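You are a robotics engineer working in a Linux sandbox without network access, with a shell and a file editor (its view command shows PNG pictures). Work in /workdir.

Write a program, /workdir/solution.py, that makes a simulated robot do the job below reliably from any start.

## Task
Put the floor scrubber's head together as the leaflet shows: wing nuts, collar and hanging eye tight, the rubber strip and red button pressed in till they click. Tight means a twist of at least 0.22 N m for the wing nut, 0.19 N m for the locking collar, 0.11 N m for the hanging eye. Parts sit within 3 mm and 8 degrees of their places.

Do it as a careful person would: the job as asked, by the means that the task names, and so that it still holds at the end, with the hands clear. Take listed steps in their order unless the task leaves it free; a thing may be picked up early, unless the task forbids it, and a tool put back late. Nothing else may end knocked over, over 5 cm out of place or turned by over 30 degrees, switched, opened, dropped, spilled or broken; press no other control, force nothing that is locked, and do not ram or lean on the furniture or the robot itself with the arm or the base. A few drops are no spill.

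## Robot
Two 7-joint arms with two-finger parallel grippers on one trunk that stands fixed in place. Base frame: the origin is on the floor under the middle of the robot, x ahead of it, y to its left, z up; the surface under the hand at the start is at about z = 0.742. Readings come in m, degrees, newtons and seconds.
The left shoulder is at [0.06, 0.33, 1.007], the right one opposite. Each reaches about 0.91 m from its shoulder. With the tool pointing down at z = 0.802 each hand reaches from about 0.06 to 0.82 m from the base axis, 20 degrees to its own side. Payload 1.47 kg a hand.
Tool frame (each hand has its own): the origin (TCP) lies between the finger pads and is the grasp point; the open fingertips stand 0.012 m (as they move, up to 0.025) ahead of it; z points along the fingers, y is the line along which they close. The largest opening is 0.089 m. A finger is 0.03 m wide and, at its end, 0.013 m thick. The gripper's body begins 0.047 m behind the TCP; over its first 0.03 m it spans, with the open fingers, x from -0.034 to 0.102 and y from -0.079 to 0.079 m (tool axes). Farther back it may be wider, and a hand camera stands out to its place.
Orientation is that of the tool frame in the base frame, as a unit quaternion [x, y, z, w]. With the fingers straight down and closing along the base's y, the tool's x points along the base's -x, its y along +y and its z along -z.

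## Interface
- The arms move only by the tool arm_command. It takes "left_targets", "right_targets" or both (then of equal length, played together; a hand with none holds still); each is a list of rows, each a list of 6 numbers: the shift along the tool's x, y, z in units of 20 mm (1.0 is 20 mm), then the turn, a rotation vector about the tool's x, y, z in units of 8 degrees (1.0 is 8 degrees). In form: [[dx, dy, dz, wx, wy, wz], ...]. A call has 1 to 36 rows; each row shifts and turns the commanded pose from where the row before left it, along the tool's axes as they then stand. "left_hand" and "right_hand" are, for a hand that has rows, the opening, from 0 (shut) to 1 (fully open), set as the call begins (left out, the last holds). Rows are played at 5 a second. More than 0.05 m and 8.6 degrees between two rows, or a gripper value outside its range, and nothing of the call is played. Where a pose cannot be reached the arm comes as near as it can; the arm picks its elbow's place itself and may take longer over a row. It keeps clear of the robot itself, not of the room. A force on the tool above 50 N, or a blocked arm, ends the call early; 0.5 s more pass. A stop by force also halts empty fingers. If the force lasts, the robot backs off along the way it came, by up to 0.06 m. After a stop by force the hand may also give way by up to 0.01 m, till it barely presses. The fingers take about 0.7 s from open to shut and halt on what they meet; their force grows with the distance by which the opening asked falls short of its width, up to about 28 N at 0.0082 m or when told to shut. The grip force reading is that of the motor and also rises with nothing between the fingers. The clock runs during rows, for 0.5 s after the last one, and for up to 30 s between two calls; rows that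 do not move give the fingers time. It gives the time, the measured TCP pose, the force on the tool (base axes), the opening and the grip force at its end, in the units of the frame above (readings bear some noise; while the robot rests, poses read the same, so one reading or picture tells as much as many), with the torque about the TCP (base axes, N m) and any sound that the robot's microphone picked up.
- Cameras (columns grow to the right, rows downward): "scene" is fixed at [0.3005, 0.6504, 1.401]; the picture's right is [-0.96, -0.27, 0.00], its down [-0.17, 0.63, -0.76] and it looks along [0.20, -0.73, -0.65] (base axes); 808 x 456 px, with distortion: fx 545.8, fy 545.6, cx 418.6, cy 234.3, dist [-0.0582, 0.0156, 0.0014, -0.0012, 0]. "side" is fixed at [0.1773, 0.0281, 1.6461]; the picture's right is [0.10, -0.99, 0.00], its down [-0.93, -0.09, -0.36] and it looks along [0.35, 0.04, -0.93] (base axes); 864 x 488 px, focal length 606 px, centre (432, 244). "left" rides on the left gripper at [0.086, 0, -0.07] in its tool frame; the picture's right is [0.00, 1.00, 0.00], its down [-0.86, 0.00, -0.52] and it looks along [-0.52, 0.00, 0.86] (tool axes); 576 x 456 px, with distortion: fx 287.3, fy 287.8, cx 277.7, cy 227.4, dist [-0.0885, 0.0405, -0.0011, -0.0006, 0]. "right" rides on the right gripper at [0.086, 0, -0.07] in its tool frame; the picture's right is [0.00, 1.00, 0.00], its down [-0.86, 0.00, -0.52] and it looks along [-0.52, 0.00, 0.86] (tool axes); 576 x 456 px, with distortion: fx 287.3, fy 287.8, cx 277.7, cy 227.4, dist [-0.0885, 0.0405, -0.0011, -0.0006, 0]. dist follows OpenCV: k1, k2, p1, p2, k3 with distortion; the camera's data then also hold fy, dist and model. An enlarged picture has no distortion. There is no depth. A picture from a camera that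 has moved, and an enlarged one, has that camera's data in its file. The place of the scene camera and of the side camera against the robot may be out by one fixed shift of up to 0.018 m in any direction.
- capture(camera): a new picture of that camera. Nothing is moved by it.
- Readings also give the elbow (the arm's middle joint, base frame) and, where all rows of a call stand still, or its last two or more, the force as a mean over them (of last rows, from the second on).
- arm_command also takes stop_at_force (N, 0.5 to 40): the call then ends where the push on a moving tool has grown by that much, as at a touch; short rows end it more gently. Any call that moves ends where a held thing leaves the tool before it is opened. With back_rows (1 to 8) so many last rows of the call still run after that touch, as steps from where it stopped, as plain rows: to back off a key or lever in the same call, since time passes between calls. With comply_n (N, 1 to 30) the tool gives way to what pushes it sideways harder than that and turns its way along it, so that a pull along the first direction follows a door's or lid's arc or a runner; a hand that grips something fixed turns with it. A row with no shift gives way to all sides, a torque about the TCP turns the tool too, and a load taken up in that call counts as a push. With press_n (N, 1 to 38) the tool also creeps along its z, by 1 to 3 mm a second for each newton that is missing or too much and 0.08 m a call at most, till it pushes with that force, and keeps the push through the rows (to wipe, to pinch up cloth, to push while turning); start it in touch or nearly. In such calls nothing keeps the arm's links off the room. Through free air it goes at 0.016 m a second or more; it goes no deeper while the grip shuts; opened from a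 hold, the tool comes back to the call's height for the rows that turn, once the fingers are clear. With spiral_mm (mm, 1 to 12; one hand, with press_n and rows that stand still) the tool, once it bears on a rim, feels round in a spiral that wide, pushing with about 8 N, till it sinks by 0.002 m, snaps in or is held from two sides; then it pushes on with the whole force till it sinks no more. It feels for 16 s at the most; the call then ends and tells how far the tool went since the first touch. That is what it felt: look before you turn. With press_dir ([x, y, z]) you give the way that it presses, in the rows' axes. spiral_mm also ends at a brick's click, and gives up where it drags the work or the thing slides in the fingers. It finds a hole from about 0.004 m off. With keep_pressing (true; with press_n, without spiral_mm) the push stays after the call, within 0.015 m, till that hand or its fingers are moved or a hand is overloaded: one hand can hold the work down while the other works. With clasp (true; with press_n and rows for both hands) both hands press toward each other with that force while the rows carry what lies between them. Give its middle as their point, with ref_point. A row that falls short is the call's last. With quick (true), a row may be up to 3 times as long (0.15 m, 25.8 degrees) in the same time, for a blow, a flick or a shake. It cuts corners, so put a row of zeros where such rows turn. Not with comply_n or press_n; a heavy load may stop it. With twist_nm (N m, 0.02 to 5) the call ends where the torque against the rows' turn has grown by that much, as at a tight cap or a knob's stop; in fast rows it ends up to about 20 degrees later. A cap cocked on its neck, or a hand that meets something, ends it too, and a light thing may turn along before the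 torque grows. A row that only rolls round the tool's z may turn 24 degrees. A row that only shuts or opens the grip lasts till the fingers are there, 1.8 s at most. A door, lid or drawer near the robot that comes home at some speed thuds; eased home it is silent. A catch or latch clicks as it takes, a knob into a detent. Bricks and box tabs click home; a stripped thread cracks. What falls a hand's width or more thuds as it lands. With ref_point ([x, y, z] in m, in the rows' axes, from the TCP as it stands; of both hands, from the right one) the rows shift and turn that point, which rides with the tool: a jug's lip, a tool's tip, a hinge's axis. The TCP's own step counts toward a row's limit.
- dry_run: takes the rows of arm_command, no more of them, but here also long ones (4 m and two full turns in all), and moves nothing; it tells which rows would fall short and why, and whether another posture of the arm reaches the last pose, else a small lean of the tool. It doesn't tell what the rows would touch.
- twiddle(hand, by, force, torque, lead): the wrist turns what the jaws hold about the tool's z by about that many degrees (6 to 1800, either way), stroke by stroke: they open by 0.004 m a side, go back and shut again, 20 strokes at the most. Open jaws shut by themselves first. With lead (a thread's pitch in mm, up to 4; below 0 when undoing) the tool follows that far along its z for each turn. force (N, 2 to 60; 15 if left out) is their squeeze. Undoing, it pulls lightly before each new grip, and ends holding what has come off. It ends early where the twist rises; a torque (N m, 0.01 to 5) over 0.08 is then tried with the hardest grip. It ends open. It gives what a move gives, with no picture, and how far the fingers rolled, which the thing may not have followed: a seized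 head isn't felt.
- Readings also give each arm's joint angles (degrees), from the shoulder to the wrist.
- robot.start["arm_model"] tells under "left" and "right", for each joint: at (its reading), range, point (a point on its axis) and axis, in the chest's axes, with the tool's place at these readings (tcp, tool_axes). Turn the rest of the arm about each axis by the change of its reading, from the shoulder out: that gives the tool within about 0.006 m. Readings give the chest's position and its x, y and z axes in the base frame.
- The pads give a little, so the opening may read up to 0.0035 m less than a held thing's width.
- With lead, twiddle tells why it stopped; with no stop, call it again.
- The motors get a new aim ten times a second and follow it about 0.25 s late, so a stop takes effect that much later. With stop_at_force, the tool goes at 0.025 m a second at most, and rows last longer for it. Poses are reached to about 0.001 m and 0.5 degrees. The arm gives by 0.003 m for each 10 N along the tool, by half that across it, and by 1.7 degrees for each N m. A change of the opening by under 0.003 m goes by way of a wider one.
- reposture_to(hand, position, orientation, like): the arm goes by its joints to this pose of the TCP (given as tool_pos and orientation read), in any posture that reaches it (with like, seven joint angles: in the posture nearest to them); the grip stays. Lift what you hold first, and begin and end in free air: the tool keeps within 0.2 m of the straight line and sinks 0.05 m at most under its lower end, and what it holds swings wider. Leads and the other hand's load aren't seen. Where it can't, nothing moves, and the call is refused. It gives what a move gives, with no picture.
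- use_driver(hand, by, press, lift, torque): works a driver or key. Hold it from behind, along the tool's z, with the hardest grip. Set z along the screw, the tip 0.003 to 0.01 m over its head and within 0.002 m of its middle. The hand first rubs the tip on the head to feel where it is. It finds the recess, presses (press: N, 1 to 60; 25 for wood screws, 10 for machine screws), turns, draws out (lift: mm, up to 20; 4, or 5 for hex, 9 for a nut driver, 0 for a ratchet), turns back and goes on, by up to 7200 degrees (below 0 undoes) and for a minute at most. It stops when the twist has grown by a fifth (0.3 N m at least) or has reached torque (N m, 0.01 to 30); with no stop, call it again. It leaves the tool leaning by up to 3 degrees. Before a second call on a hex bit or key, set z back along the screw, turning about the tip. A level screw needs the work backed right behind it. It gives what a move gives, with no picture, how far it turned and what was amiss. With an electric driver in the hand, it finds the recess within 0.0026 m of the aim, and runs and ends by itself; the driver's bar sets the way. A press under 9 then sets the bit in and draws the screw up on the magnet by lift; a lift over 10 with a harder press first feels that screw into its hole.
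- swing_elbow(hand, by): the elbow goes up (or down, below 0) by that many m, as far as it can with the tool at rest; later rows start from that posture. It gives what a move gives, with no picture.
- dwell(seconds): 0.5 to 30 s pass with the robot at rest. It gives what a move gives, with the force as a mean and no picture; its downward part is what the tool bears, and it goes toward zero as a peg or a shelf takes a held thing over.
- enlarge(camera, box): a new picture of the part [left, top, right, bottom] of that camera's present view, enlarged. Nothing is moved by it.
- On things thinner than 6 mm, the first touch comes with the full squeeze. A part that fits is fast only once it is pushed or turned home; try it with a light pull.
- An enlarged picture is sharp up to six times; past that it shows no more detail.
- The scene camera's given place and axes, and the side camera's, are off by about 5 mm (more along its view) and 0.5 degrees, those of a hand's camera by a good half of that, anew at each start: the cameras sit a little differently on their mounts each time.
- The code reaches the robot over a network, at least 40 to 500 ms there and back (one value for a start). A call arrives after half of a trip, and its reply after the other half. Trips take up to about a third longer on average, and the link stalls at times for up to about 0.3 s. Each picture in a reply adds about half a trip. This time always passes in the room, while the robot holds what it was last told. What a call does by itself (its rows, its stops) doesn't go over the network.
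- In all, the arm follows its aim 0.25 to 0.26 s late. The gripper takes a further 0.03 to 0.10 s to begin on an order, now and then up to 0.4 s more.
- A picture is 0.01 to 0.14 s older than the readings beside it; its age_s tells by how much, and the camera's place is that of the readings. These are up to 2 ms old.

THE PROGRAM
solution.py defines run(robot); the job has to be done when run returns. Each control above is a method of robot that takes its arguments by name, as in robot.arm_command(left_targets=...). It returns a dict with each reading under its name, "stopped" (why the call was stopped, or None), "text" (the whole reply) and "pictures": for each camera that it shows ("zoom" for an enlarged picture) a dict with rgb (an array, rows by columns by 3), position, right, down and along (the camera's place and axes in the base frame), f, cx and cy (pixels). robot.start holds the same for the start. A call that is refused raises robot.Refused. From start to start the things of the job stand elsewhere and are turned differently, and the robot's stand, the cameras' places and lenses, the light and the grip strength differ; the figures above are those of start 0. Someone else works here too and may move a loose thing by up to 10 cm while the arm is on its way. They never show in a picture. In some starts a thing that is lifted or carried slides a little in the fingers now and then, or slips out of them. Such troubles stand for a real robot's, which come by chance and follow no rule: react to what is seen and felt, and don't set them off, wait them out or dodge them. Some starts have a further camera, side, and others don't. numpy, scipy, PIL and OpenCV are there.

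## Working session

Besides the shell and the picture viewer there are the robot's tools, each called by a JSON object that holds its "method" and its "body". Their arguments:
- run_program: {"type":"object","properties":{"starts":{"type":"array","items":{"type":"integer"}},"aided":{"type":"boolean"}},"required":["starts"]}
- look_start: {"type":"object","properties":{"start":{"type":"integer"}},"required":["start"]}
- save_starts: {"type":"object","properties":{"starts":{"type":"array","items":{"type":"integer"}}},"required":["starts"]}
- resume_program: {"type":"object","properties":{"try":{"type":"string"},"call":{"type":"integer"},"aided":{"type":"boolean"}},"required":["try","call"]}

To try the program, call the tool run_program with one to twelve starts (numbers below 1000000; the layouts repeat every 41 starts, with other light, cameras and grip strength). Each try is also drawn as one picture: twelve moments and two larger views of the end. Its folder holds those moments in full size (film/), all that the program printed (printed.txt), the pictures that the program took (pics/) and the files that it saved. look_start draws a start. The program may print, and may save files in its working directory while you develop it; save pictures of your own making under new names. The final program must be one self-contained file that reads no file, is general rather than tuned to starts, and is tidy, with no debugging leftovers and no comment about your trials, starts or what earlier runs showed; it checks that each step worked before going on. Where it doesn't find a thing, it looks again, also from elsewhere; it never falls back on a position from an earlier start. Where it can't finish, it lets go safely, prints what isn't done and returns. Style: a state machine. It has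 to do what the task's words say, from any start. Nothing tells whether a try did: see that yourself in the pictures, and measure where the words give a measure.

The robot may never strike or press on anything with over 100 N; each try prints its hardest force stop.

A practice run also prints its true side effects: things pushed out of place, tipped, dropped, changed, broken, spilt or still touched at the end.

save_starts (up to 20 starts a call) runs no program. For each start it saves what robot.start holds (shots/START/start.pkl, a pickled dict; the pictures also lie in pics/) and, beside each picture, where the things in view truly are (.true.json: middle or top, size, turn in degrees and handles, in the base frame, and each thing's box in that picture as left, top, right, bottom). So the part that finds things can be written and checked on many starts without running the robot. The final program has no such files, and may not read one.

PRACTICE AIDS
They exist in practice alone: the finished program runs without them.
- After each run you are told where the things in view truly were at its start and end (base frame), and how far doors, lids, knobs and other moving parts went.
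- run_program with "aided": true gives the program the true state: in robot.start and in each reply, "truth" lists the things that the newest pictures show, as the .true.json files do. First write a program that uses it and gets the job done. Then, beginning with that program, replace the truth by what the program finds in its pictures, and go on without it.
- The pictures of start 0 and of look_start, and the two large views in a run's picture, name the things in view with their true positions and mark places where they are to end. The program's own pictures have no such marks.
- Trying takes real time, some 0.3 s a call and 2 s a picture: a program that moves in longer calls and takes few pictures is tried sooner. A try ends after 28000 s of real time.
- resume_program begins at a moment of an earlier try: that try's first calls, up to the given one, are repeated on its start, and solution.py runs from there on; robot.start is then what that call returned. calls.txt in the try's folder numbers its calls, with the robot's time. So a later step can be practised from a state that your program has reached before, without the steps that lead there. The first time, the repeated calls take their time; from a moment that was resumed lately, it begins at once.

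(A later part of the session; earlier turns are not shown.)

```bash
cd /workdir && ls && wc -l src/*.py && cat src/p10*.py src/p20*.py
```

```text
__pycache__
build.py
cal0.py
dev.py
devrun.py
ed.py
exp.py
expn.py
layouts.py
lib.py
lv.py
mont.py
pics
prof.py
q.py
rect.py
replay.py
runs
shapefit.py
shots
show.py
sol_033.py
solution.py
src
src_v0
src_v031
src_v032
start0
t.py
t2.py
tab.py
tcal.py
tdiag.py
tplan.py
tsort.py
tsurvey.py
v
    97 src/p10_geometry.py
   209 src/p20_shapes.py
   209 src/p30_vision.py
   141 src/p35_search.py
   290 src/p40_arm.py
   181 src/p50_parts.py
   175 src/p55_sight.py
   256 src/p60_plan.py
   537 src/p70_job.py
  2095 total
import copy
import functools
import heapq
import itertools
from collections import namedtuple
from enum import Enum

import cv2
import numpy as np
from numpy.lib.stride_tricks import sliding_window_view
from scipy.optimize import least_squares
from scipy.spatial.transform import Rotation

MM = 1e-3
X, Y, Z = np.eye(3)


# ---------------------------------------------------------------- geometry

def unit(v):
    v = np.asarray(v, float)
    return v / (np.linalg.norm(v, axis=-1, keepdims=True) + 1e-12)


def turn(axis, degrees):
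    return cv2.Rodrigues(unit(axis) * np.radians(degrees))[0]


def heading(v):
    return float(np.degrees(np.arctan2(v[1], v[0])))


def angle(a, b):
    return float(np.degrees(np.arccos(np.clip(unit(a) @ unit(b), -1, 1))))


def wrap(degrees, period=360.0):
    return (degrees + period / 2) % period - period / 2


def crossing(v):
    """The matrix that, put after a row of vectors, gives their cross products with v."""
    return np.array([[0, -v[2], v[1]], [v[2], 0, -v[0]], [-v[1], v[0], 0]])


def swing(a, b):
    """The shortest rotation that takes the unit vector a to the unit vector b."""
    K = np.outer(b, a) - np.outer(a, b)
    return np.eye(3) + K + K @ K / max(1 + a @ b, 1e-9)


class Pose:
    """A rigid frame: `a @ b` chains two frames, `a(points)` maps points out of the frame."""

    def __init__(self, p=(0, 0, 0), R=None):
        self.p = np.array(p, float)
        self.R = np.eye(3) if R is None else np.array(R, float)

    def __matmul__(self, other):
        return Pose(self(other.p), self.R @ other.R)

    def __call__(self, points):
        return np.asarray(points, float) @ self.R.T + self.p

    @property
    def inv(self):
        return Pose(-self.R.T @ self.p, self.R.T)

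    @property
    def axis(self):
        return self.R[:, 2]

    def shifted(self, v):
        return Pose(self.p + v, self.R)

    def turned(self, R, about=None):
        about = self.p if about is None else about
        return Pose(about + R @ (self.p - about), R @ self.R)

    def spun(self, degrees):
        """Turned about its own z axis."""
        return Pose(self.p, self.R @ turn(Z, degrees))

    def nudged(self, step):
        """Shifted by step[:3] and turned by the rotation vector step[3:], both in the outer axes."""
        return Pose(self.p + step[:3], Rotation.from_rotvec(step[3:]).as_matrix() @ self.R)

    def gap(self, other):
        """Distance in m and angle in degrees to another frame."""
        return (float(np.linalg.norm(other.p - self.p)),
                float(np.degrees(Rotation.from_matrix(self.R.T @ other.R).magnitude())))

    def step_to(self, other):
        return np.r_[other.p - self.p, Rotation.from_matrix(other.R @ self.R.T).as_rotvec()]

    def towards(self, other, share):
        return self.nudged(share * self.step_to(other))


# ---------------------------------------------------------------- shapes of the parts (mm)

def lathe(profile, sides=32):
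    """Faces of a solid of revolution about z; its (radius, height) profile runs anticlockwise."""
    rim = [(np.cos(a), np.sin(a)) for a in np.linspace(0, 2 * np.pi, sides + 1)]
    faces = []
    for (r0, z0), (r1, z1) in zip(profile, profile[1:] + profile[:1]):
        for (c0, s0), (c1, s1) in zip(rim, rim[1:]) if r0 or r1 else []:
            face = [(r0 * c0, r0 * s0, z0), (r0 * c1, r0 * s1, z0), (r1 * c1, r1 * s1, z1), (r1 * c0, r1 * s0, z1)]
            faces.append(np.array(face[1:] if not r0 else face[:3] if not r1 else face))
    return faces


def prism(outline, z0, z1):
    """Faces of a convex, anticlockwise outline drawn out from z0 to z1."""
    sides = [[(*a, z0), (*b, z0), (*b, z1), (*a, z1)] for a, b in zip(outline, outline[1:] + outline[:1])]
    return [np.array(f, float) for f in sides + [[(*a, z1) for a in outline], [(*a, z0) for a in outline[::-1]]]]


def rectangle(x0, x1, y0, y1):
    return [(x0, y0), (x1, y0), (x1, y1), (x0, y1)]


def circle(x, y, r, sides=24):
    return [(x + r * np.cos(a), y + r * np.sin(a)) for a in np.arange(sides) * 2 * np.pi / sides]


def placed(faces, p=(0, 0, 0), R=None):
    return [Pose(p, R)(f) for f in faces]


def box(x0, x1, y0, y1, z0, z1, rounding=0.0):
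    """A box as its frame, its half sizes and the radius of its upright edges."""
    low, high = np.array([[x0, y0, z0], [x1, y1, z1]]) * MM
    return Pose((low + high) / 2), (high - low) / 2, rounding * MM


def post(x, y, radius, z0, z1):
    return box(x - radius, x + radius, y - radius, y + radius, z0, z1, radius)


def moved(boxes, pose, margin=0.0):
    return [(pose @ frame, half + margin, max(rounding + margin, 0)) for frame, half, rounding in boxes]


def dotted(boxes, spacing):
    """Points all over the faces of the boxes."""
    points = []
    for frame, half, rounding in boxes:
        grid = np.array(list(itertools.product(*[np.linspace(-1, 1, int(2 * h / spacing) + 2) for h in half])))
        dots = grid[np.abs(grid).max(1) == 1] * half
        corner = dots[:, :2] - np.clip(dots[:, :2], rounding - half[:2], half[:2] - rounding)
        dots[:, :2] -= unit(corner) * np.maximum(np.linalg.norm(corner, axis=1, keepdims=True) - rounding, 0)
        points.append(frame(dots))
    return np.concatenate(points)


class Shape:
    """Points along the edges of a solid, from which its outline in any view is picked.

    `openings` are (outline, height) pairs: the rims of holes in a face that looks up.
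    `boxes` are the room that it takes up. A solid that is `dark` shows no edges within its outline.
    The edges of a face cannot be told apart when it is seen at a slant whose sine is below `glancing`.
    """

    def __init__(self, faces, spacing, openings=(), boxes=(), dark=False):
        self.boxes, self.glancing = list(boxes), 0.0
        self.dots = dotted(boxes, 7 * MM) if boxes else None
        edges, triangles = {}, []
        for f in faces:
            normal = unit(np.cross(f[1] - f[0], f[2] - f[0]))
            triangles += [f[[0, i, i + 1]] for i in range(1, len(f) - 1)]
            for a, b in zip(f, np.roll(f, -1, 0)):
                key = frozenset((tuple(a.round(4) + 0), tuple(b.round(4) + 0)))
                edges.setdefault(key, [a, b, spacing]).append(normal)
        lines = [(*e, e[3] @ e[4] < 0.82 and not dark) for e in edges.values() if len(e) == 5 and e[3] @ e[4] < 0.9999]
        for outline, z in openings:
            ring = np.array([(*a, z) for a in outline])
            lines += [(a, b, spacing, Z, Z, True) for a, b in zip(ring, np.roll(ring, -1, 0))]
        rows = []
        for a, b, step, n1, n2, sharp in lines:
            count = max(1, round(np.linalg.norm(b - a) / step))
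            stretch = (b - a) / count * MM
            rows += [np.r_[a * MM + stretch * (i + 0.5), stretch, n1, n2, sharp] for i in range(count)]
        rows = np.array(rows)
        self.points, self.stretches, self.normals = rows[:, :3], rows[:, 3:6], rows[:, 6:12].reshape(-1, 2, 3)
        self.sharp = rows[:, 12] > 0
        self.triangles = np.array(triangles) * MM
        here = self.triangles.transpose(1, 0, 2)
        self.sides, self.moments = np.roll(here, -1, 0) - here, np.cross(here, np.roll(here, -1, 0))
        normals = np.cross(self.sides[0], self.sides[1])
        self.planes = np.c_[normals, np.einsum('ij,ij->i', normals, here[0])]
        self.centre = (self.points.min(0) + self.points.max(0)) / 2
        self.radius = float(np.linalg.norm(self.points - self.centre, axis=1).max())
        self.corners = np.unique(self.triangles.reshape(-1, 3).round(6), axis=0)
        self.skin = self.sprinkle(30)

    def sprinkle(self, count):
        """So many points spread evenly over the surface."""
        a, b, c = self.triangles.transpose(1, 0, 2)
        area = np.cumsum(np.linalg.norm(self.planes[:, :3], axis=1))
        k = np.searchsorted(area, (np.arange(count) + 0.5) / count * area[-1])
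        u, v = (np.arange(count)[:, None] * [0.7549, 0.5698] + 0.5).T[..., None] % 1
        return a[k] + np.sqrt(u) * ((b - a)[k] + v * (c - b)[k])

    def hides(self, eye, points):
        """Which of the points the solid hides from the eye, all in its own frame."""
        rays, middle = points - eye, self.centre - eye
        ways = unit(rays)
        if not np.any((ways @ middle) ** 2 > middle @ middle - (self.radius + 2 * MM) ** 2):
            return np.zeros(len(points), bool)
        depth = self.planes[:, 3] - self.planes[:, :3] @ eye
        front = depth < 0
        hit = self.planes[front, :3] @ (rays - 0.3 * MM * ways).T < depth[front, None]
        for moments, sides in zip(self.moments, self.sides):
            hit &= (moments[front] + sides[front] @ crossing(eye)) @ rays.T <= 0
        return hit.any(0)

    def facing(self, eye):
        """Indices of the edge points that would show from the eye if nothing hid them."""
        slants = np.einsum('ikj,ij->ki', self.normals, unit(eye - self.points))
        front = slants > 0
        vague = np.any(front & (slants < self.glancing), axis=0)
        return np.flatnonzero(np.where(self.sharp, front.any(0) & ~vague, front[0] != front[1]))

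    def outline(self, eye):
        index = self.facing(eye)
        return index[~self.hides(eye, self.points[index])]


ON_EDGE = turn(X, 90)
STUDS = [(-60, -7), (60, -7)]
EYE_HOLE, BUTTON_HOLE, SLOT_Y = (-118, -7), (118, -7), 21
EYE_RING = np.array([0, 0, 23.5])
STUD = lathe([(0, 0), (2.95, 0), (2.95, 18.7), (2, 20.1), (0, 20.1)], 16)
WING = placed(prism([(6, 0.2), (16.85, 12.5), (16.5, 18.6), (12, 19.5), (4.4, 8.6)], -1.45, 1.45), R=ON_EDGE)

BLOCK = Shape(prism(rectangle(-135, 135, -28.9, 28.9), -22.5, 0) + [f for s in STUDS for f in placed(STUD, (*s, 0))],
              2.0, [(circle(*EYE_HOLE, 2.95), 0), (circle(*BUTTON_HOLE, 5.37), 0),
                    (rectangle(-100.3, 100.3, SLOT_Y - 3.33, SLOT_Y + 3.33), 0)],
              [box(-135, 135, -29, 29, -52, 0)] + [post(*s, 3, 0, 20) for s in STUDS])
# The block as the gauge for calibrating the cameras, where its distance is not known well.
GAUGE = copy.copy(BLOCK)
GAUGE.glancing = 0.25
PLATE = Shape(prism(rectangle(-73.9, 73.9, -16.9, 16.9), 0, 4.9)
              + lathe([(15, 4.9), (15, 42.6), (13.9, 43.6), (12.4, 43.6), (12.4, 4.9)]),
              2.0, [(circle(x, 0, 3.7), 4.9) for x in (-60, 60)], [box(-74, 74, -17, 17, 0, 5), post(0, 0, 15.5, 5, 44)])
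NUT = Shape(lathe([(3.35, 0), (7, 0), (5.65, 9.85), (3.35, 9.85)], 24) + WING + placed(WING, R=turn(Z, 180)), 1.0,
            boxes=[post(0, 0, 7, 0, 10), box(-17, 17, -1.5, 1.5, 3, 20)])
COLLET = Shape(lathe([(10.2, 0), (11.8, 0), (11.8, 11.6), (15.1, 11.6), (13.5, 20.7), (10.2, 20.7)]), 1.5,
               boxes=[post(0, 0, 11.6, 0, 12), post(0, 0, 15.2, 12, 21)])
COLLAR = Shape(lathe([(16, 0), (20, 0), (20, 20.35), (18.6, 22), (11.6, 22), (11.6, 18.4), (16, 18.4)]), 1.5,
               boxes=[post(0, 0, 20, 0, 22)])
EYE = Shape(lathe([(0, 0), (1.95, 0), (1.95, 9.4), (6, 9.4), (6, 10.9), (0, 10.9)], 16)
            + placed(lathe(circle(10.45, 0, 2.25, 16)), EYE_RING, ON_EDGE), 1.5,
            boxes=[post(0, 0, 2.2, 0, 9), post(0, 0, 6, 8.5, 10.7), box(-12.8, 12.8, -2.3, 2.3, 10.7, 36.3)])
BUTTON = Shape(lathe([(0, 0), (4.2, 0), (5, 1), (5, 8.9), (9, 8.9), (9, 16.15), (7.2, 18), (0, 18)]), 1.5,
               boxes=[post(0, 0, 5, 0, 9), post(0, 0, 9, 9, 18)])
STRIP = Shape(placed(prism([(-2.9, 0), (2.9, 0), (2.9, 24.6), (1.15, 32), (-1.15, 32), (-2.9, 24.6)], -100, 100),
                     R=turn(Z, 90) @ ON_EDGE), 2.5, boxes=[box(-100, 100, -3, 3, 0, 32)], dark=True)

# The board that the job lies on; all that is fixed on and around it is given from the middle of its top.
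TABLE_LEVEL, BOARD_LEVEL, BLOCK_LEVEL = 0.740, 0.744, 0.796
BOARD = Shape(prism(rectangle(-110, 110, -225, 225), -4, 0) + prism(rectangle(-73, -44, -146.5, -117.5), 0, 11)
              + prism(rectangle(-70.5, -46.5, -204, -180), 0, 11),
              3.0, [(circle(x, y, 3.8), 0) for x in (-101.5, 101.5) for y in (-216.5, 216.5)])
GROUND = [box(-900, 900, -900, 900, -200, -4), box(-110, 110, -225, 225, -20, 0), box(-110, 110, 240, 700, -20, 0),
          box(-450, -40, -800, -258, -20, 0)]
LEAFLETS = (moved([box(0, 30, -215, 700, 0, 325)], Pose((0.116, 0, 0), turn(Y, 36)))
            + moved([box(0, 30, -800, -335, 0, 325)], Pose((0.018, 0, 0), turn(Y, 36))))
HOLDERS = [box(-73, -44, -146.5, -117.5, 0, 11), box(-70.5, -46.5, -204, -180, 0, 11), post(19.5, 190, 5, 0, 10),
           post(19.5, -190, 5, 0, 10), box(72, 98, 2, 22, 0, 16), box(72, 98, 148, 168, 0, 16)]
OTHER_JOBS = [post(-50, 325, 11, 0, 27), box(-78, 52, 390, 532, 0, 8), post(-15, 460, 60, 0, 155),
              post(-160, -293, 12, 0, 168), post(-160, -353, 12, 0, 168), box(-177, -137, -377, -273, 0, 16),
              box(-330, -235, -365, -280, 0, 78), box(-450, -40, -800, -380, 0, 60)]
CLIPS = Pose((0.085, 0.085, 0), turn(Z, 90))

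# One finger: its frame lies in the middle of the pad's front edge, z along the tool and y away from the other pad.
FINGER = Shape(prism(rectangle(-15.6, 15.6, -0.2, 7.8), -40, 0.6) + prism(rectangle(-10, 10, 7, 14.5), -45, -7)
               + prism(rectangle(-16, 16, 0, 32), -75, -35), 10.0,
               boxes=[box(-15, 15, 0, 7.5, -39, 0)]
               + moved([box(-12.5, 12.5, -11, 0, -50, 0)], Pose((0, 0.013, -0.009), turn(X, 21))))
PALM = [box(-8, 8, -79, 79, -85, -41), box(-34, 34, -50, 50, -150, -45), box(30, 110, -18, 18, -130, -65),
        box(-58, -30, -25, 25, -120, -80)]
WRIST = [post(0, 0, 50, -310, -150)]
FINGER_DOTS = dotted(FINGER.boxes, 6 * MM)
HAND_DOTS = np.r_[dotted(moved(PALM, Pose(), 2 * MM), 17 * MM), dotted(WRIST, 24 * MM)]


def fingertip(width):
    """How far the fingertips stand ahead of the tool's point at this opening."""
    return np.sqrt(0.055 ** 2 - (width / 2 - 0.009) ** 2) - 0.030


def fingers(width):
    """The frames of the two fingers on the tool."""
    return [Pose((0, side * width / 2, fingertip(width)), turn(Z, 90 - 90 * side)) for side in (1, -1)]


def hand_boxes(width):
    return PALM + WRIST + [part for finger in fingers(width) for part in moved(FINGER.boxes, finger)]


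@functools.lru_cache(maxsize=32)
def hand_dots(*widths):
    """Points all over the hand, with the fingers at each of these openings."""
    return np.concatenate([HAND_DOTS] + [finger(FINGER_DOTS) for width in widths for finger in fingers(width)])
```

```bash
cd /workdir && cat src/p40*.py && cat /tmp/t25.py /tmp/t26.py
```

```text
# ---------------------------------------------------------------- arms

FULL_OPENING, LOOKING_OPENING = 0.089, 0.05
DOWNWARD = np.diag([-1.0, 1.0, -1.0])
STILL = [0.0] * 6
WRIST_BACK, WRIST_ASIDE, ARM_LENGTH = 0.247, 0.076, 0.638
SPIN_LIMIT, LEAN_LIMIT = 148, 58
HIGH_UP = 1.04
# The covariance with which the tool comes to rest about its commanded pose.
SCATTER = np.diag(np.repeat([0.45 * MM, np.radians(0.25)], 3) ** 2)
FAR_OFF = 1.3 * MM

Load = namedtuple('Load', 'shape pose width')


class Setback(Exception):
    """Something did not go as planned; `lost` tells that things may no longer be where they were seen."""

    def __init__(self, reason, lost=False):
        super().__init__(reason)
        self.lost = lost


def rows_between(start, goal, step, twist=8.0):
    """Rows of arm_command that lead straight from one frame to another."""
    distance, degrees = start.gap(goal)
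    count = max(1, int(np.ceil(max(distance / step, degrees / twist) - 1e-6)))
    spin = Rotation.from_matrix(start.R.T @ goal.R).as_rotvec(degrees=True) / count / 8
    return [np.r_[start.towards(goal, i / count).R.T @ (goal.p - start.p) / count / 0.02, spin].tolist()
            for i in range(count)]


class Arm:
    """One arm with its gripper and hand camera.

    Its `spin` is the tool's turn about its own axis, 0 with the camera on the side away from the shoulder.
    The last joint cannot pass a spin of 180 degrees. Rows start from the commanded pose, which no reading gives
    exactly: `aim` is the estimate of it and `doubt` that estimate's covariance.
    """

    def __init__(self, robot, side, readings):
        self.robot, self.side, self.readings = robot, side, readings
        self.sign = 1 if side == 'left' else -1
        chest = Pose(readings['chest position'], np.transpose(readings['chest axes']))
        self.shoulder = chest(readings['arm_model'][side]['point'][0])
        self.aim, self.doubt = self.pose, SCATTER
        self.lens = readings['pictures'][side]
        axes = np.transpose([self.lens['right'], self.lens['down'], self.lens['along']])
        self.parking = self.frame(np.array([0.56, self.sign * 0.52, HIGH_UP]), 0)
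        self.mount = self.pose.inv @ Pose(self.lens['position'], Rotation.from_matrix(axes).as_matrix())
        self.wood = np.array([0.14, 0.19])
        self.load, self.unreached = None, []
        self.clicked = self.squeezing = False

    def read(self, name):
        return np.array(self.readings[f'{self.side}_{name}'], float)

    @property
    def pose(self):
        return Pose(self.read('tool_pos'), Rotation.from_quat(self.read('orientation')).as_matrix())

    @property
    def width(self):
        return float(self.read('gripper_width'))

    @property
    def drift(self):
        """How far the upper arm has twisted out of its best posture, in degrees."""
        return abs(self.read('joint angles')[2])

    # ---- what the arm can reach

    def outward(self, point):
        return unit((point - self.shoulder) * [1, 1, 0])

    def leaning(self, point, degrees):
        """The tool's axis when it leans outward, which lengthens the reach."""
        return unit(self.outward(point) * np.tan(np.radians(degrees)) - Z)

    def frame(self, point, spin, axis=-Z):
        return Pose(point, swing(-Z, axis) @ turn(Z, heading(point - self.shoulder) + spin + 180) @ DOWNWARD)

    def spin(self, tool):
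        return wrap(heading(swing(tool.axis, -Z) @ tool.R[:, 0]) - heading(tool.p - self.shoulder))

    def wrist(self, tool):
        """The way from the shoulder to the wrist."""
        return tool.p - WRIST_BACK * tool.axis - WRIST_ASIDE * swing(-Z, tool.axis) @ self.outward(tool.p) - self.shoulder

    def strain(self, tool, lift=0.0, slack=0.0):
        """How awkward the frame is for the arm, also when lifted; infinite if it is out of reach."""
        if -tool.axis[2] < np.cos(np.radians(LEAN_LIMIT + slack * 1500)):
            return np.inf
        wrist, spin = self.wrist(tool), abs(self.spin(tool))
        stretch = max(np.linalg.norm(wrist), np.linalg.norm(wrist + lift * Z))
        if stretch > ARM_LENGTH + slack or spin > SPIN_LIMIT + slack * 1500:
            return np.inf
        misses = sum(np.all(np.less(tool.gap(frame), (0.05, 25))) for frame in self.unreached)
        return 3 * (1 + tool.axis[2]) + max(0, spin - 100) / 25 + max(0, stretch - 0.6) * 60 + 5 * misses

    def drawn_in(self, tool):
        """The frame, shifted towards the shoulder until the arm is long enough for it."""
        while np.linalg.norm(self.wrist(tool)) > ARM_LENGTH:
            tool = tool.shifted(-0.005 * self.outward(tool.p))
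        return tool

    def route(self, *goals):
        """Frames that lead through the goals without winding the last joint up."""
        start, frames = self.aim, []
        joint = self.sign * self.read('joint angles')[6]
        first = joint + wrap(self.spin(start) - joint)
        for goal in goals:
            last = self.spin(goal)
            count = int(max(abs(last - first), angle(start.axis, goal.axis)) // 45) + 1
            frames += [self.frame(start.p + (goal.p - start.p) * s, first + (last - first) * s,
                                  unit(start.axis + (goal.axis - start.axis) * s))
                       for s in np.arange(1, count) / count] + [goal]
            start, first = goal, last
        return frames

    def can_follow(self, *goals):
        frames = self.route(*goals)
        rows = [row for a, b in zip((self.aim, *frames), frames) for row in rows_between(a, b, 1.0, 90)]
        return 'fall short' not in self.robot.dry_run(**{f'{self.side}_targets': rows})['text']

    # ---- moving

    def call(self, control, **arguments):
        reply = getattr(self.robot, control)(**arguments)
        self.readings.update(reply)
        sounds = ''.join(line for line in reply['text'].split('\n') if 'heard' in line)
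        self.clicked |= 'snap' in sounds or 'click' in sounds
        return reply

    def play(self, rows, opening=None, **options):
        """Plays rows, in as many calls as it takes; gives the reason why they were stopped, or None."""
        if opening is not None:
            options[f'{self.side}_hand'] = float(np.clip(opening / FULL_OPENING, 0, 1))
            self.squeezing = opening == 0
        for first in range(0, len(rows), 36):
            some = rows[first:first + 36]
            reply = self.call('arm_command', **{f'{self.side}_targets': some}, **options)
            if reply['stopped'] or 'out of reach' in reply['text']:
                self.aim, self.doubt = self.pose, SCATTER
                return reply['stopped']
            self.track(some)
        return None

    def track(self, rows):
        """Carries the aim along the rows, and corrects it by the reading if the hand has come to rest freely."""
        start, lever = self.aim, np.eye(6)
        for row in rows:
            self.aim = self.aim @ Pose().nudged(np.multiply(row, np.repeat([0.02, np.radians(8)], 3)))
        lever[:3, 3:] = np.cross(self.aim.p - start.p, np.eye(3))
        self.doubt = lever @ self.doubt @ lever.T + 0.2 * SCATTER
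        bound = self.squeezing and not self.load and self.width > 1.5 * MM
        if rows[-1] is STILL and len(rows) > 1 and not bound and np.linalg.norm(self.read('ft_force')) < 3:
            miss = self.aim.step_to(self.pose)
            self.doubt = self.doubt + np.outer(miss, miss) * (np.linalg.norm(miss[:3]) > FAR_OFF)
            gain = self.doubt @ np.linalg.inv(self.doubt + SCATTER)
            self.aim, self.doubt = self.aim.nudged(gain @ miss), self.doubt - gain @ self.doubt

    def move(self, *goals, step=0.035, twist=8.0, rest=1, opening=None, **options):
        """Goes straight through the given frames of the tool, by at most `step` m and `twist` degrees a row."""
        rows = [row for a, b in zip((self.aim, *goals), goals) for row in rows_between(a, b, step, twist)]
        return self.play(rows + [STILL] * rest, opening, **options)

    def go(self, *goals, **options):
        """Moves through free air."""
        allowed = 5 * MM + 0.015 * self.aim.gap(goals[-1])[0]
        for way in (goals, goals[-1:]):
            stopped = self.move(*way, **options)
            self.mind_load()
            if stopped:
                raise Setback(f'the {self.side} hand was {stopped}', lost=True)
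            distance, degrees = self.pose.gap(goals[-1])
            if distance < allowed and degrees < 4:
                return
            if distance > 0.03:
                break
        self.unreached.append(goals[-1])
        raise Setback(f'the {self.side} hand fell short')

    def straighten(self, tool):
        """Goes by the joints to a frame high up, with the elbow over the line from the shoulder to the hand."""
        like = [-self.sign * heading(tool.p - self.shoulder), 10, 0, 100, 0, 70, self.sign * self.spin(tool)]
        try:
            self.call('reposture_to', hand=self.side, position=tool.p.tolist(),
                      orientation=Rotation.from_matrix(tool.R).as_quat().tolist(), like=np.round(like, 1).tolist())
        except self.robot.Refused:
            self.call('swing_elbow', hand=self.side, by=0.2)
        self.aim, self.doubt = self.pose, SCATTER

    def feel(self, goal, force, step=1 * MM):
        """Goes slowly until it touches something; tells whether it did."""
        stopped = self.move(goal, step=step, stop_at_force=force)
        if not stopped and self.pose.gap(goal)[0] > FAR_OFF:
            stopped = self.move(goal, step=step, stop_at_force=force)
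        self.mind_load()
        return bool(stopped)

    def mind_load(self):
        if self.load and self.width < 1.5 * MM:
            self.load = None
            raise Setback('the part slipped out of the fingers', lost=True)
        if self.load and abs(self.width - self.load.width) > 4 * MM:
            self.load = self.load._replace(width=self.width)
            raise Setback('the part turned between the fingers', lost=True)

    def grip(self, opening):
        self.play([STILL], opening)
        return self.width

    def roll(self, degrees, pitch, rate, **options):
        """Rolls about the tool's axis, advancing by `pitch` for each full turn."""
        count = max(1, int(np.ceil(abs(degrees) / rate)))
        row = [0, 0, pitch * degrees / 360 / count / 0.02, 0, 0, degrees / count / 8]
        return self.play([row] * count + [STILL], **options)

    def turn_back(self, lift, goal, opening):
        """Opens, rises to one frame, rolls half a turn back and comes down to the other."""
        rows = (rows_between(self.aim, lift, 0.01) + [STILL] + [[0, 0, 0, 0, 0, -22.5 / 8]] * 8
                + rows_between(lift.spun(-180), goal, 0.01) + [STILL])
        if self.play(rows, opening) or self.pose.gap(goal)[0] > 4 * MM:
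            raise Setback('the hand could not turn back')

    def twist(self, readings):
        """The mean torque with which the work resists a clockwise turn."""
        moments = [self.read('moment')]
        for _ in range(readings - 1):
            self.play([STILL])
            moments.append(self.read('moment'))
        return float(np.mean(moments, axis=0)[2])

    def dots(self, opening=None):
        """Points all over the hand and its load, in the tool's frame."""
        hand = hand_dots(round(self.width if opening is None or self.load else opening, 3))
        return np.r_[hand, self.load.pose(self.load.shape.dots)] if self.load else hand

    # ---- looking

    def enlarge(self, ray, share):
        """That share of the hand camera's picture, around a direction given as x / z and y / z."""
        size = np.array(self.lens['rgb'].shape[1::-1])
        half = size / 2 * np.clip(share, 1 / 6, 1)
        bend = 1 + self.lens['dist'][0] * min(ray @ ray, 2) + self.lens['dist'][1] * min(ray @ ray, 2) ** 2
        middle = np.clip(ray * bend * self.lens['f'] + [self.lens['cx'], self.lens['cy']], half, size - half)
        box = np.r_[middle - half, middle + half].round(2).tolist()
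        return self.call('enlarge', camera=self.side, box=box)['pictures']['zoom']

    def view(self, picture):
        view = View(picture, self.pose, self.mount, self.wood)
        view.blind = [(FINGER, view.tool @ finger) for finger in fingers(self.width)]
        return view

    def look(self, point, size):
        """An enlarged view that shows `size` m around a point."""
        q = (self.pose @ self.mount).inv(point)
        depth = max(q[2], 0.03)
        return self.view(self.enlarge(q[:2] / depth, size * self.lens['f'] / depth / len(self.lens['rgb'])))

    def look_over(self, shape, pose, margin):
        """As many enlarged views along a shape as show all of it well."""
        count = int(shape.radius / 0.05) + 1
        return [self.look(pose(shape.centre + shape.radius * ((2 * k + 1) / count - 1) * X), 2 * shape.radius / count + margin)
                for k in range(count)]

    def scan(self, points, zoom):
        """One view of all the points, pieced together from enlarged pictures and evened out in brightness."""
        q = (self.pose @ self.mount).inv(points)
        rays = q[:, :2] / np.maximum(q[:, 2:], 0.03)
        rays = rays[np.all((rays > [-0.98, -0.8]) & (rays < [1.04, 0.35]), axis=1)]
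        tile = 0.97 * np.array(self.lens['rgb'].shape[1::-1]) / self.lens['f'] / zoom
        counts = np.maximum(np.round(np.ptp(rays, axis=0) / tile + 0.3), 1)
        low = np.maximum((rays.min(0) + rays.max(0) - counts * tile) / 2, [-1.0, -0.82])
        places = np.floor((rays - low) / tile)
        f = zoom * self.lens['f']
        whole = np.zeros((*np.round(counts * tile * f).astype(int)[::-1], 3), np.float32)
        for place in np.unique(places[np.all((places >= 0) & (places < counts), axis=1)], axis=0):
            part = self.enlarge(low + (place + 0.5) * tile, 1 / zoom)
            k = f / part['f']
            onto = np.c_[k * np.eye(2), -k * (np.array([part['cx'], part['cy']]) - 0.5) - low * f - 0.5]
            piece, cover = (cv2.warpAffine(image.astype(np.float32), onto, whole.shape[1::-1])
                            for image in (part['rgb'], np.ones(part['rgb'].shape[:2])))
            shared = (cover > 0.999) & whole.any(2)
            gain = whole[shared].sum(0) / piece[shared].sum(0) if shared.sum() > 300 else 1
            whole[cover > 0.999] = piece[cover > 0.999] * gain
        return self.view({'rgb': whole.clip(0, 255).astype(np.uint8), 'f': f, 'cx': -low[0] * f, 'cy': -low[1] * f})
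import sys; sys.path.insert(0,'/workdir')
from dev import *
st=pickle.load(open('shots/4/start.pkl','rb')); chest=Pose(st['chest position'],np.transpose(st['chest axes']))
def fk(side,q):
    m=st['arm_model'][side]; T=chest; pts=[]; ax=[]
    for p,a,q0,qi in zip(m['point'],m['axis'],m['at'],q):
        pts.append(T(p)); ax.append(T.R@a); T=T@Pose().turned(turn(a,qi-q0),np.array(p))
    return np.array(pts),np.array(ax),T@Pose(m['tcp'],np.transpose(m['tool_axes']))
if __name__=='__main__':
  for q in ([-28,56.7,49.2,95.1,19.5,33.1,-100.1],[-33.1,63.6,55,96.8,5.4,31.2,-91.2],[-35.1,63.5,56.3,100.8,4.2,27.9,-90],[-33.4,53.1,38.1,90.7,5.7,74.1,-130.2]):
    P,A,T=fk('right',q); print((P[[2,3,4,6]]*1000).round().tolist(),T.p*1000,T.axis,'j5 axis',A[4],'j6',A[5])
    for post in([.515,-.348,.911],[.515,-.288,.911]):
        d=post-P[4]; s=d@A[4]; print('   along',round(s*1000),'off',round(np.linalg.norm(d-s*A[4])*1000),'in j6 dir',round(d@A[5]*1000),'other',round(d@np.cross(A[4],A[5])*1000))
    print('elbow rel',[(round((P[3]-P[4])@v*1000)) for v in (A[4],A[5],np.cross(A[4],A[5]))])
import sys,re; sys.path.insert(0,'/workdir'); sys.path.insert(0,'/tmp')
from t25 import *
arms={s:Arm(None,s,st) for s in('left','right')}
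def wf(self,tool,swivel):
    ahead=usual=swing(-Z,tool.axis)@self.outward(tool.p)
    for _ in range(3):
        wrist=tool.p-WRIST_BACK*tool.axis-WRIST_ASIDE*ahead
        d=np.linalg.norm(wrist-self.shoulder); way=(wrist-self.shoulder)/d
        up=turn(way,-self.sign*swivel)@unit(Z-way[2]*way)
        bend=np.arccos(min((d*d+.351**2-.298**2)/(2*d*.351),1))+np.radians(12.75)
        along=way*np.cos(bend)-up*np.sin(bend)
        ahead=unit(along-(along@tool.axis)*tool.axis+.15*usual)
    hinge=np.cross(ahead,tool.axis); along=unit(along-(along@hinge)*hinge)
    return Pose(wrist,np.transpose([np.cross(hinge,along),hinge,along]))
if __name__=='__main__':
  rows=[]
  for f in glob.glob('/workdir/runs/03[0-5]*/dev.txt'):
    for l in open(f):
        m=re.search(r'(left|right) j \[(.*?)\]',l)
        if m:
            q=np.array(m[2].split(),float); a=arms[m[1]]; P,A,T=fk(m[1],q)
            if angle(T.axis,-Z)>15:
                way=unit(P[4]-a.shoulder); e=P[3]-a.shoulder; e=unit(e-(e@way)*way); up=unit(Z-way[2]*way); sw=-a.sign*np.degrees(np.arctan2(np.cross(up,e)@way,up@e))
                W=wf(a,T,sw)
                print(m[1],'lean %.0f to %.0f swivel %.0f j3 %.0f j5 %.0f j6 %.0f'%(angle(T.axis,-Z),wrap(heading(T.axis)-heading(T.p-a.shoulder)),sw,q[2],q[4],q[5]),'err %.0f mm hinge %.0f along %.0f'%(np.linalg.norm(W.p-P[4])*1000,angle(W.R[:,1],A[5]),angle(W.axis,A[4])))
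```

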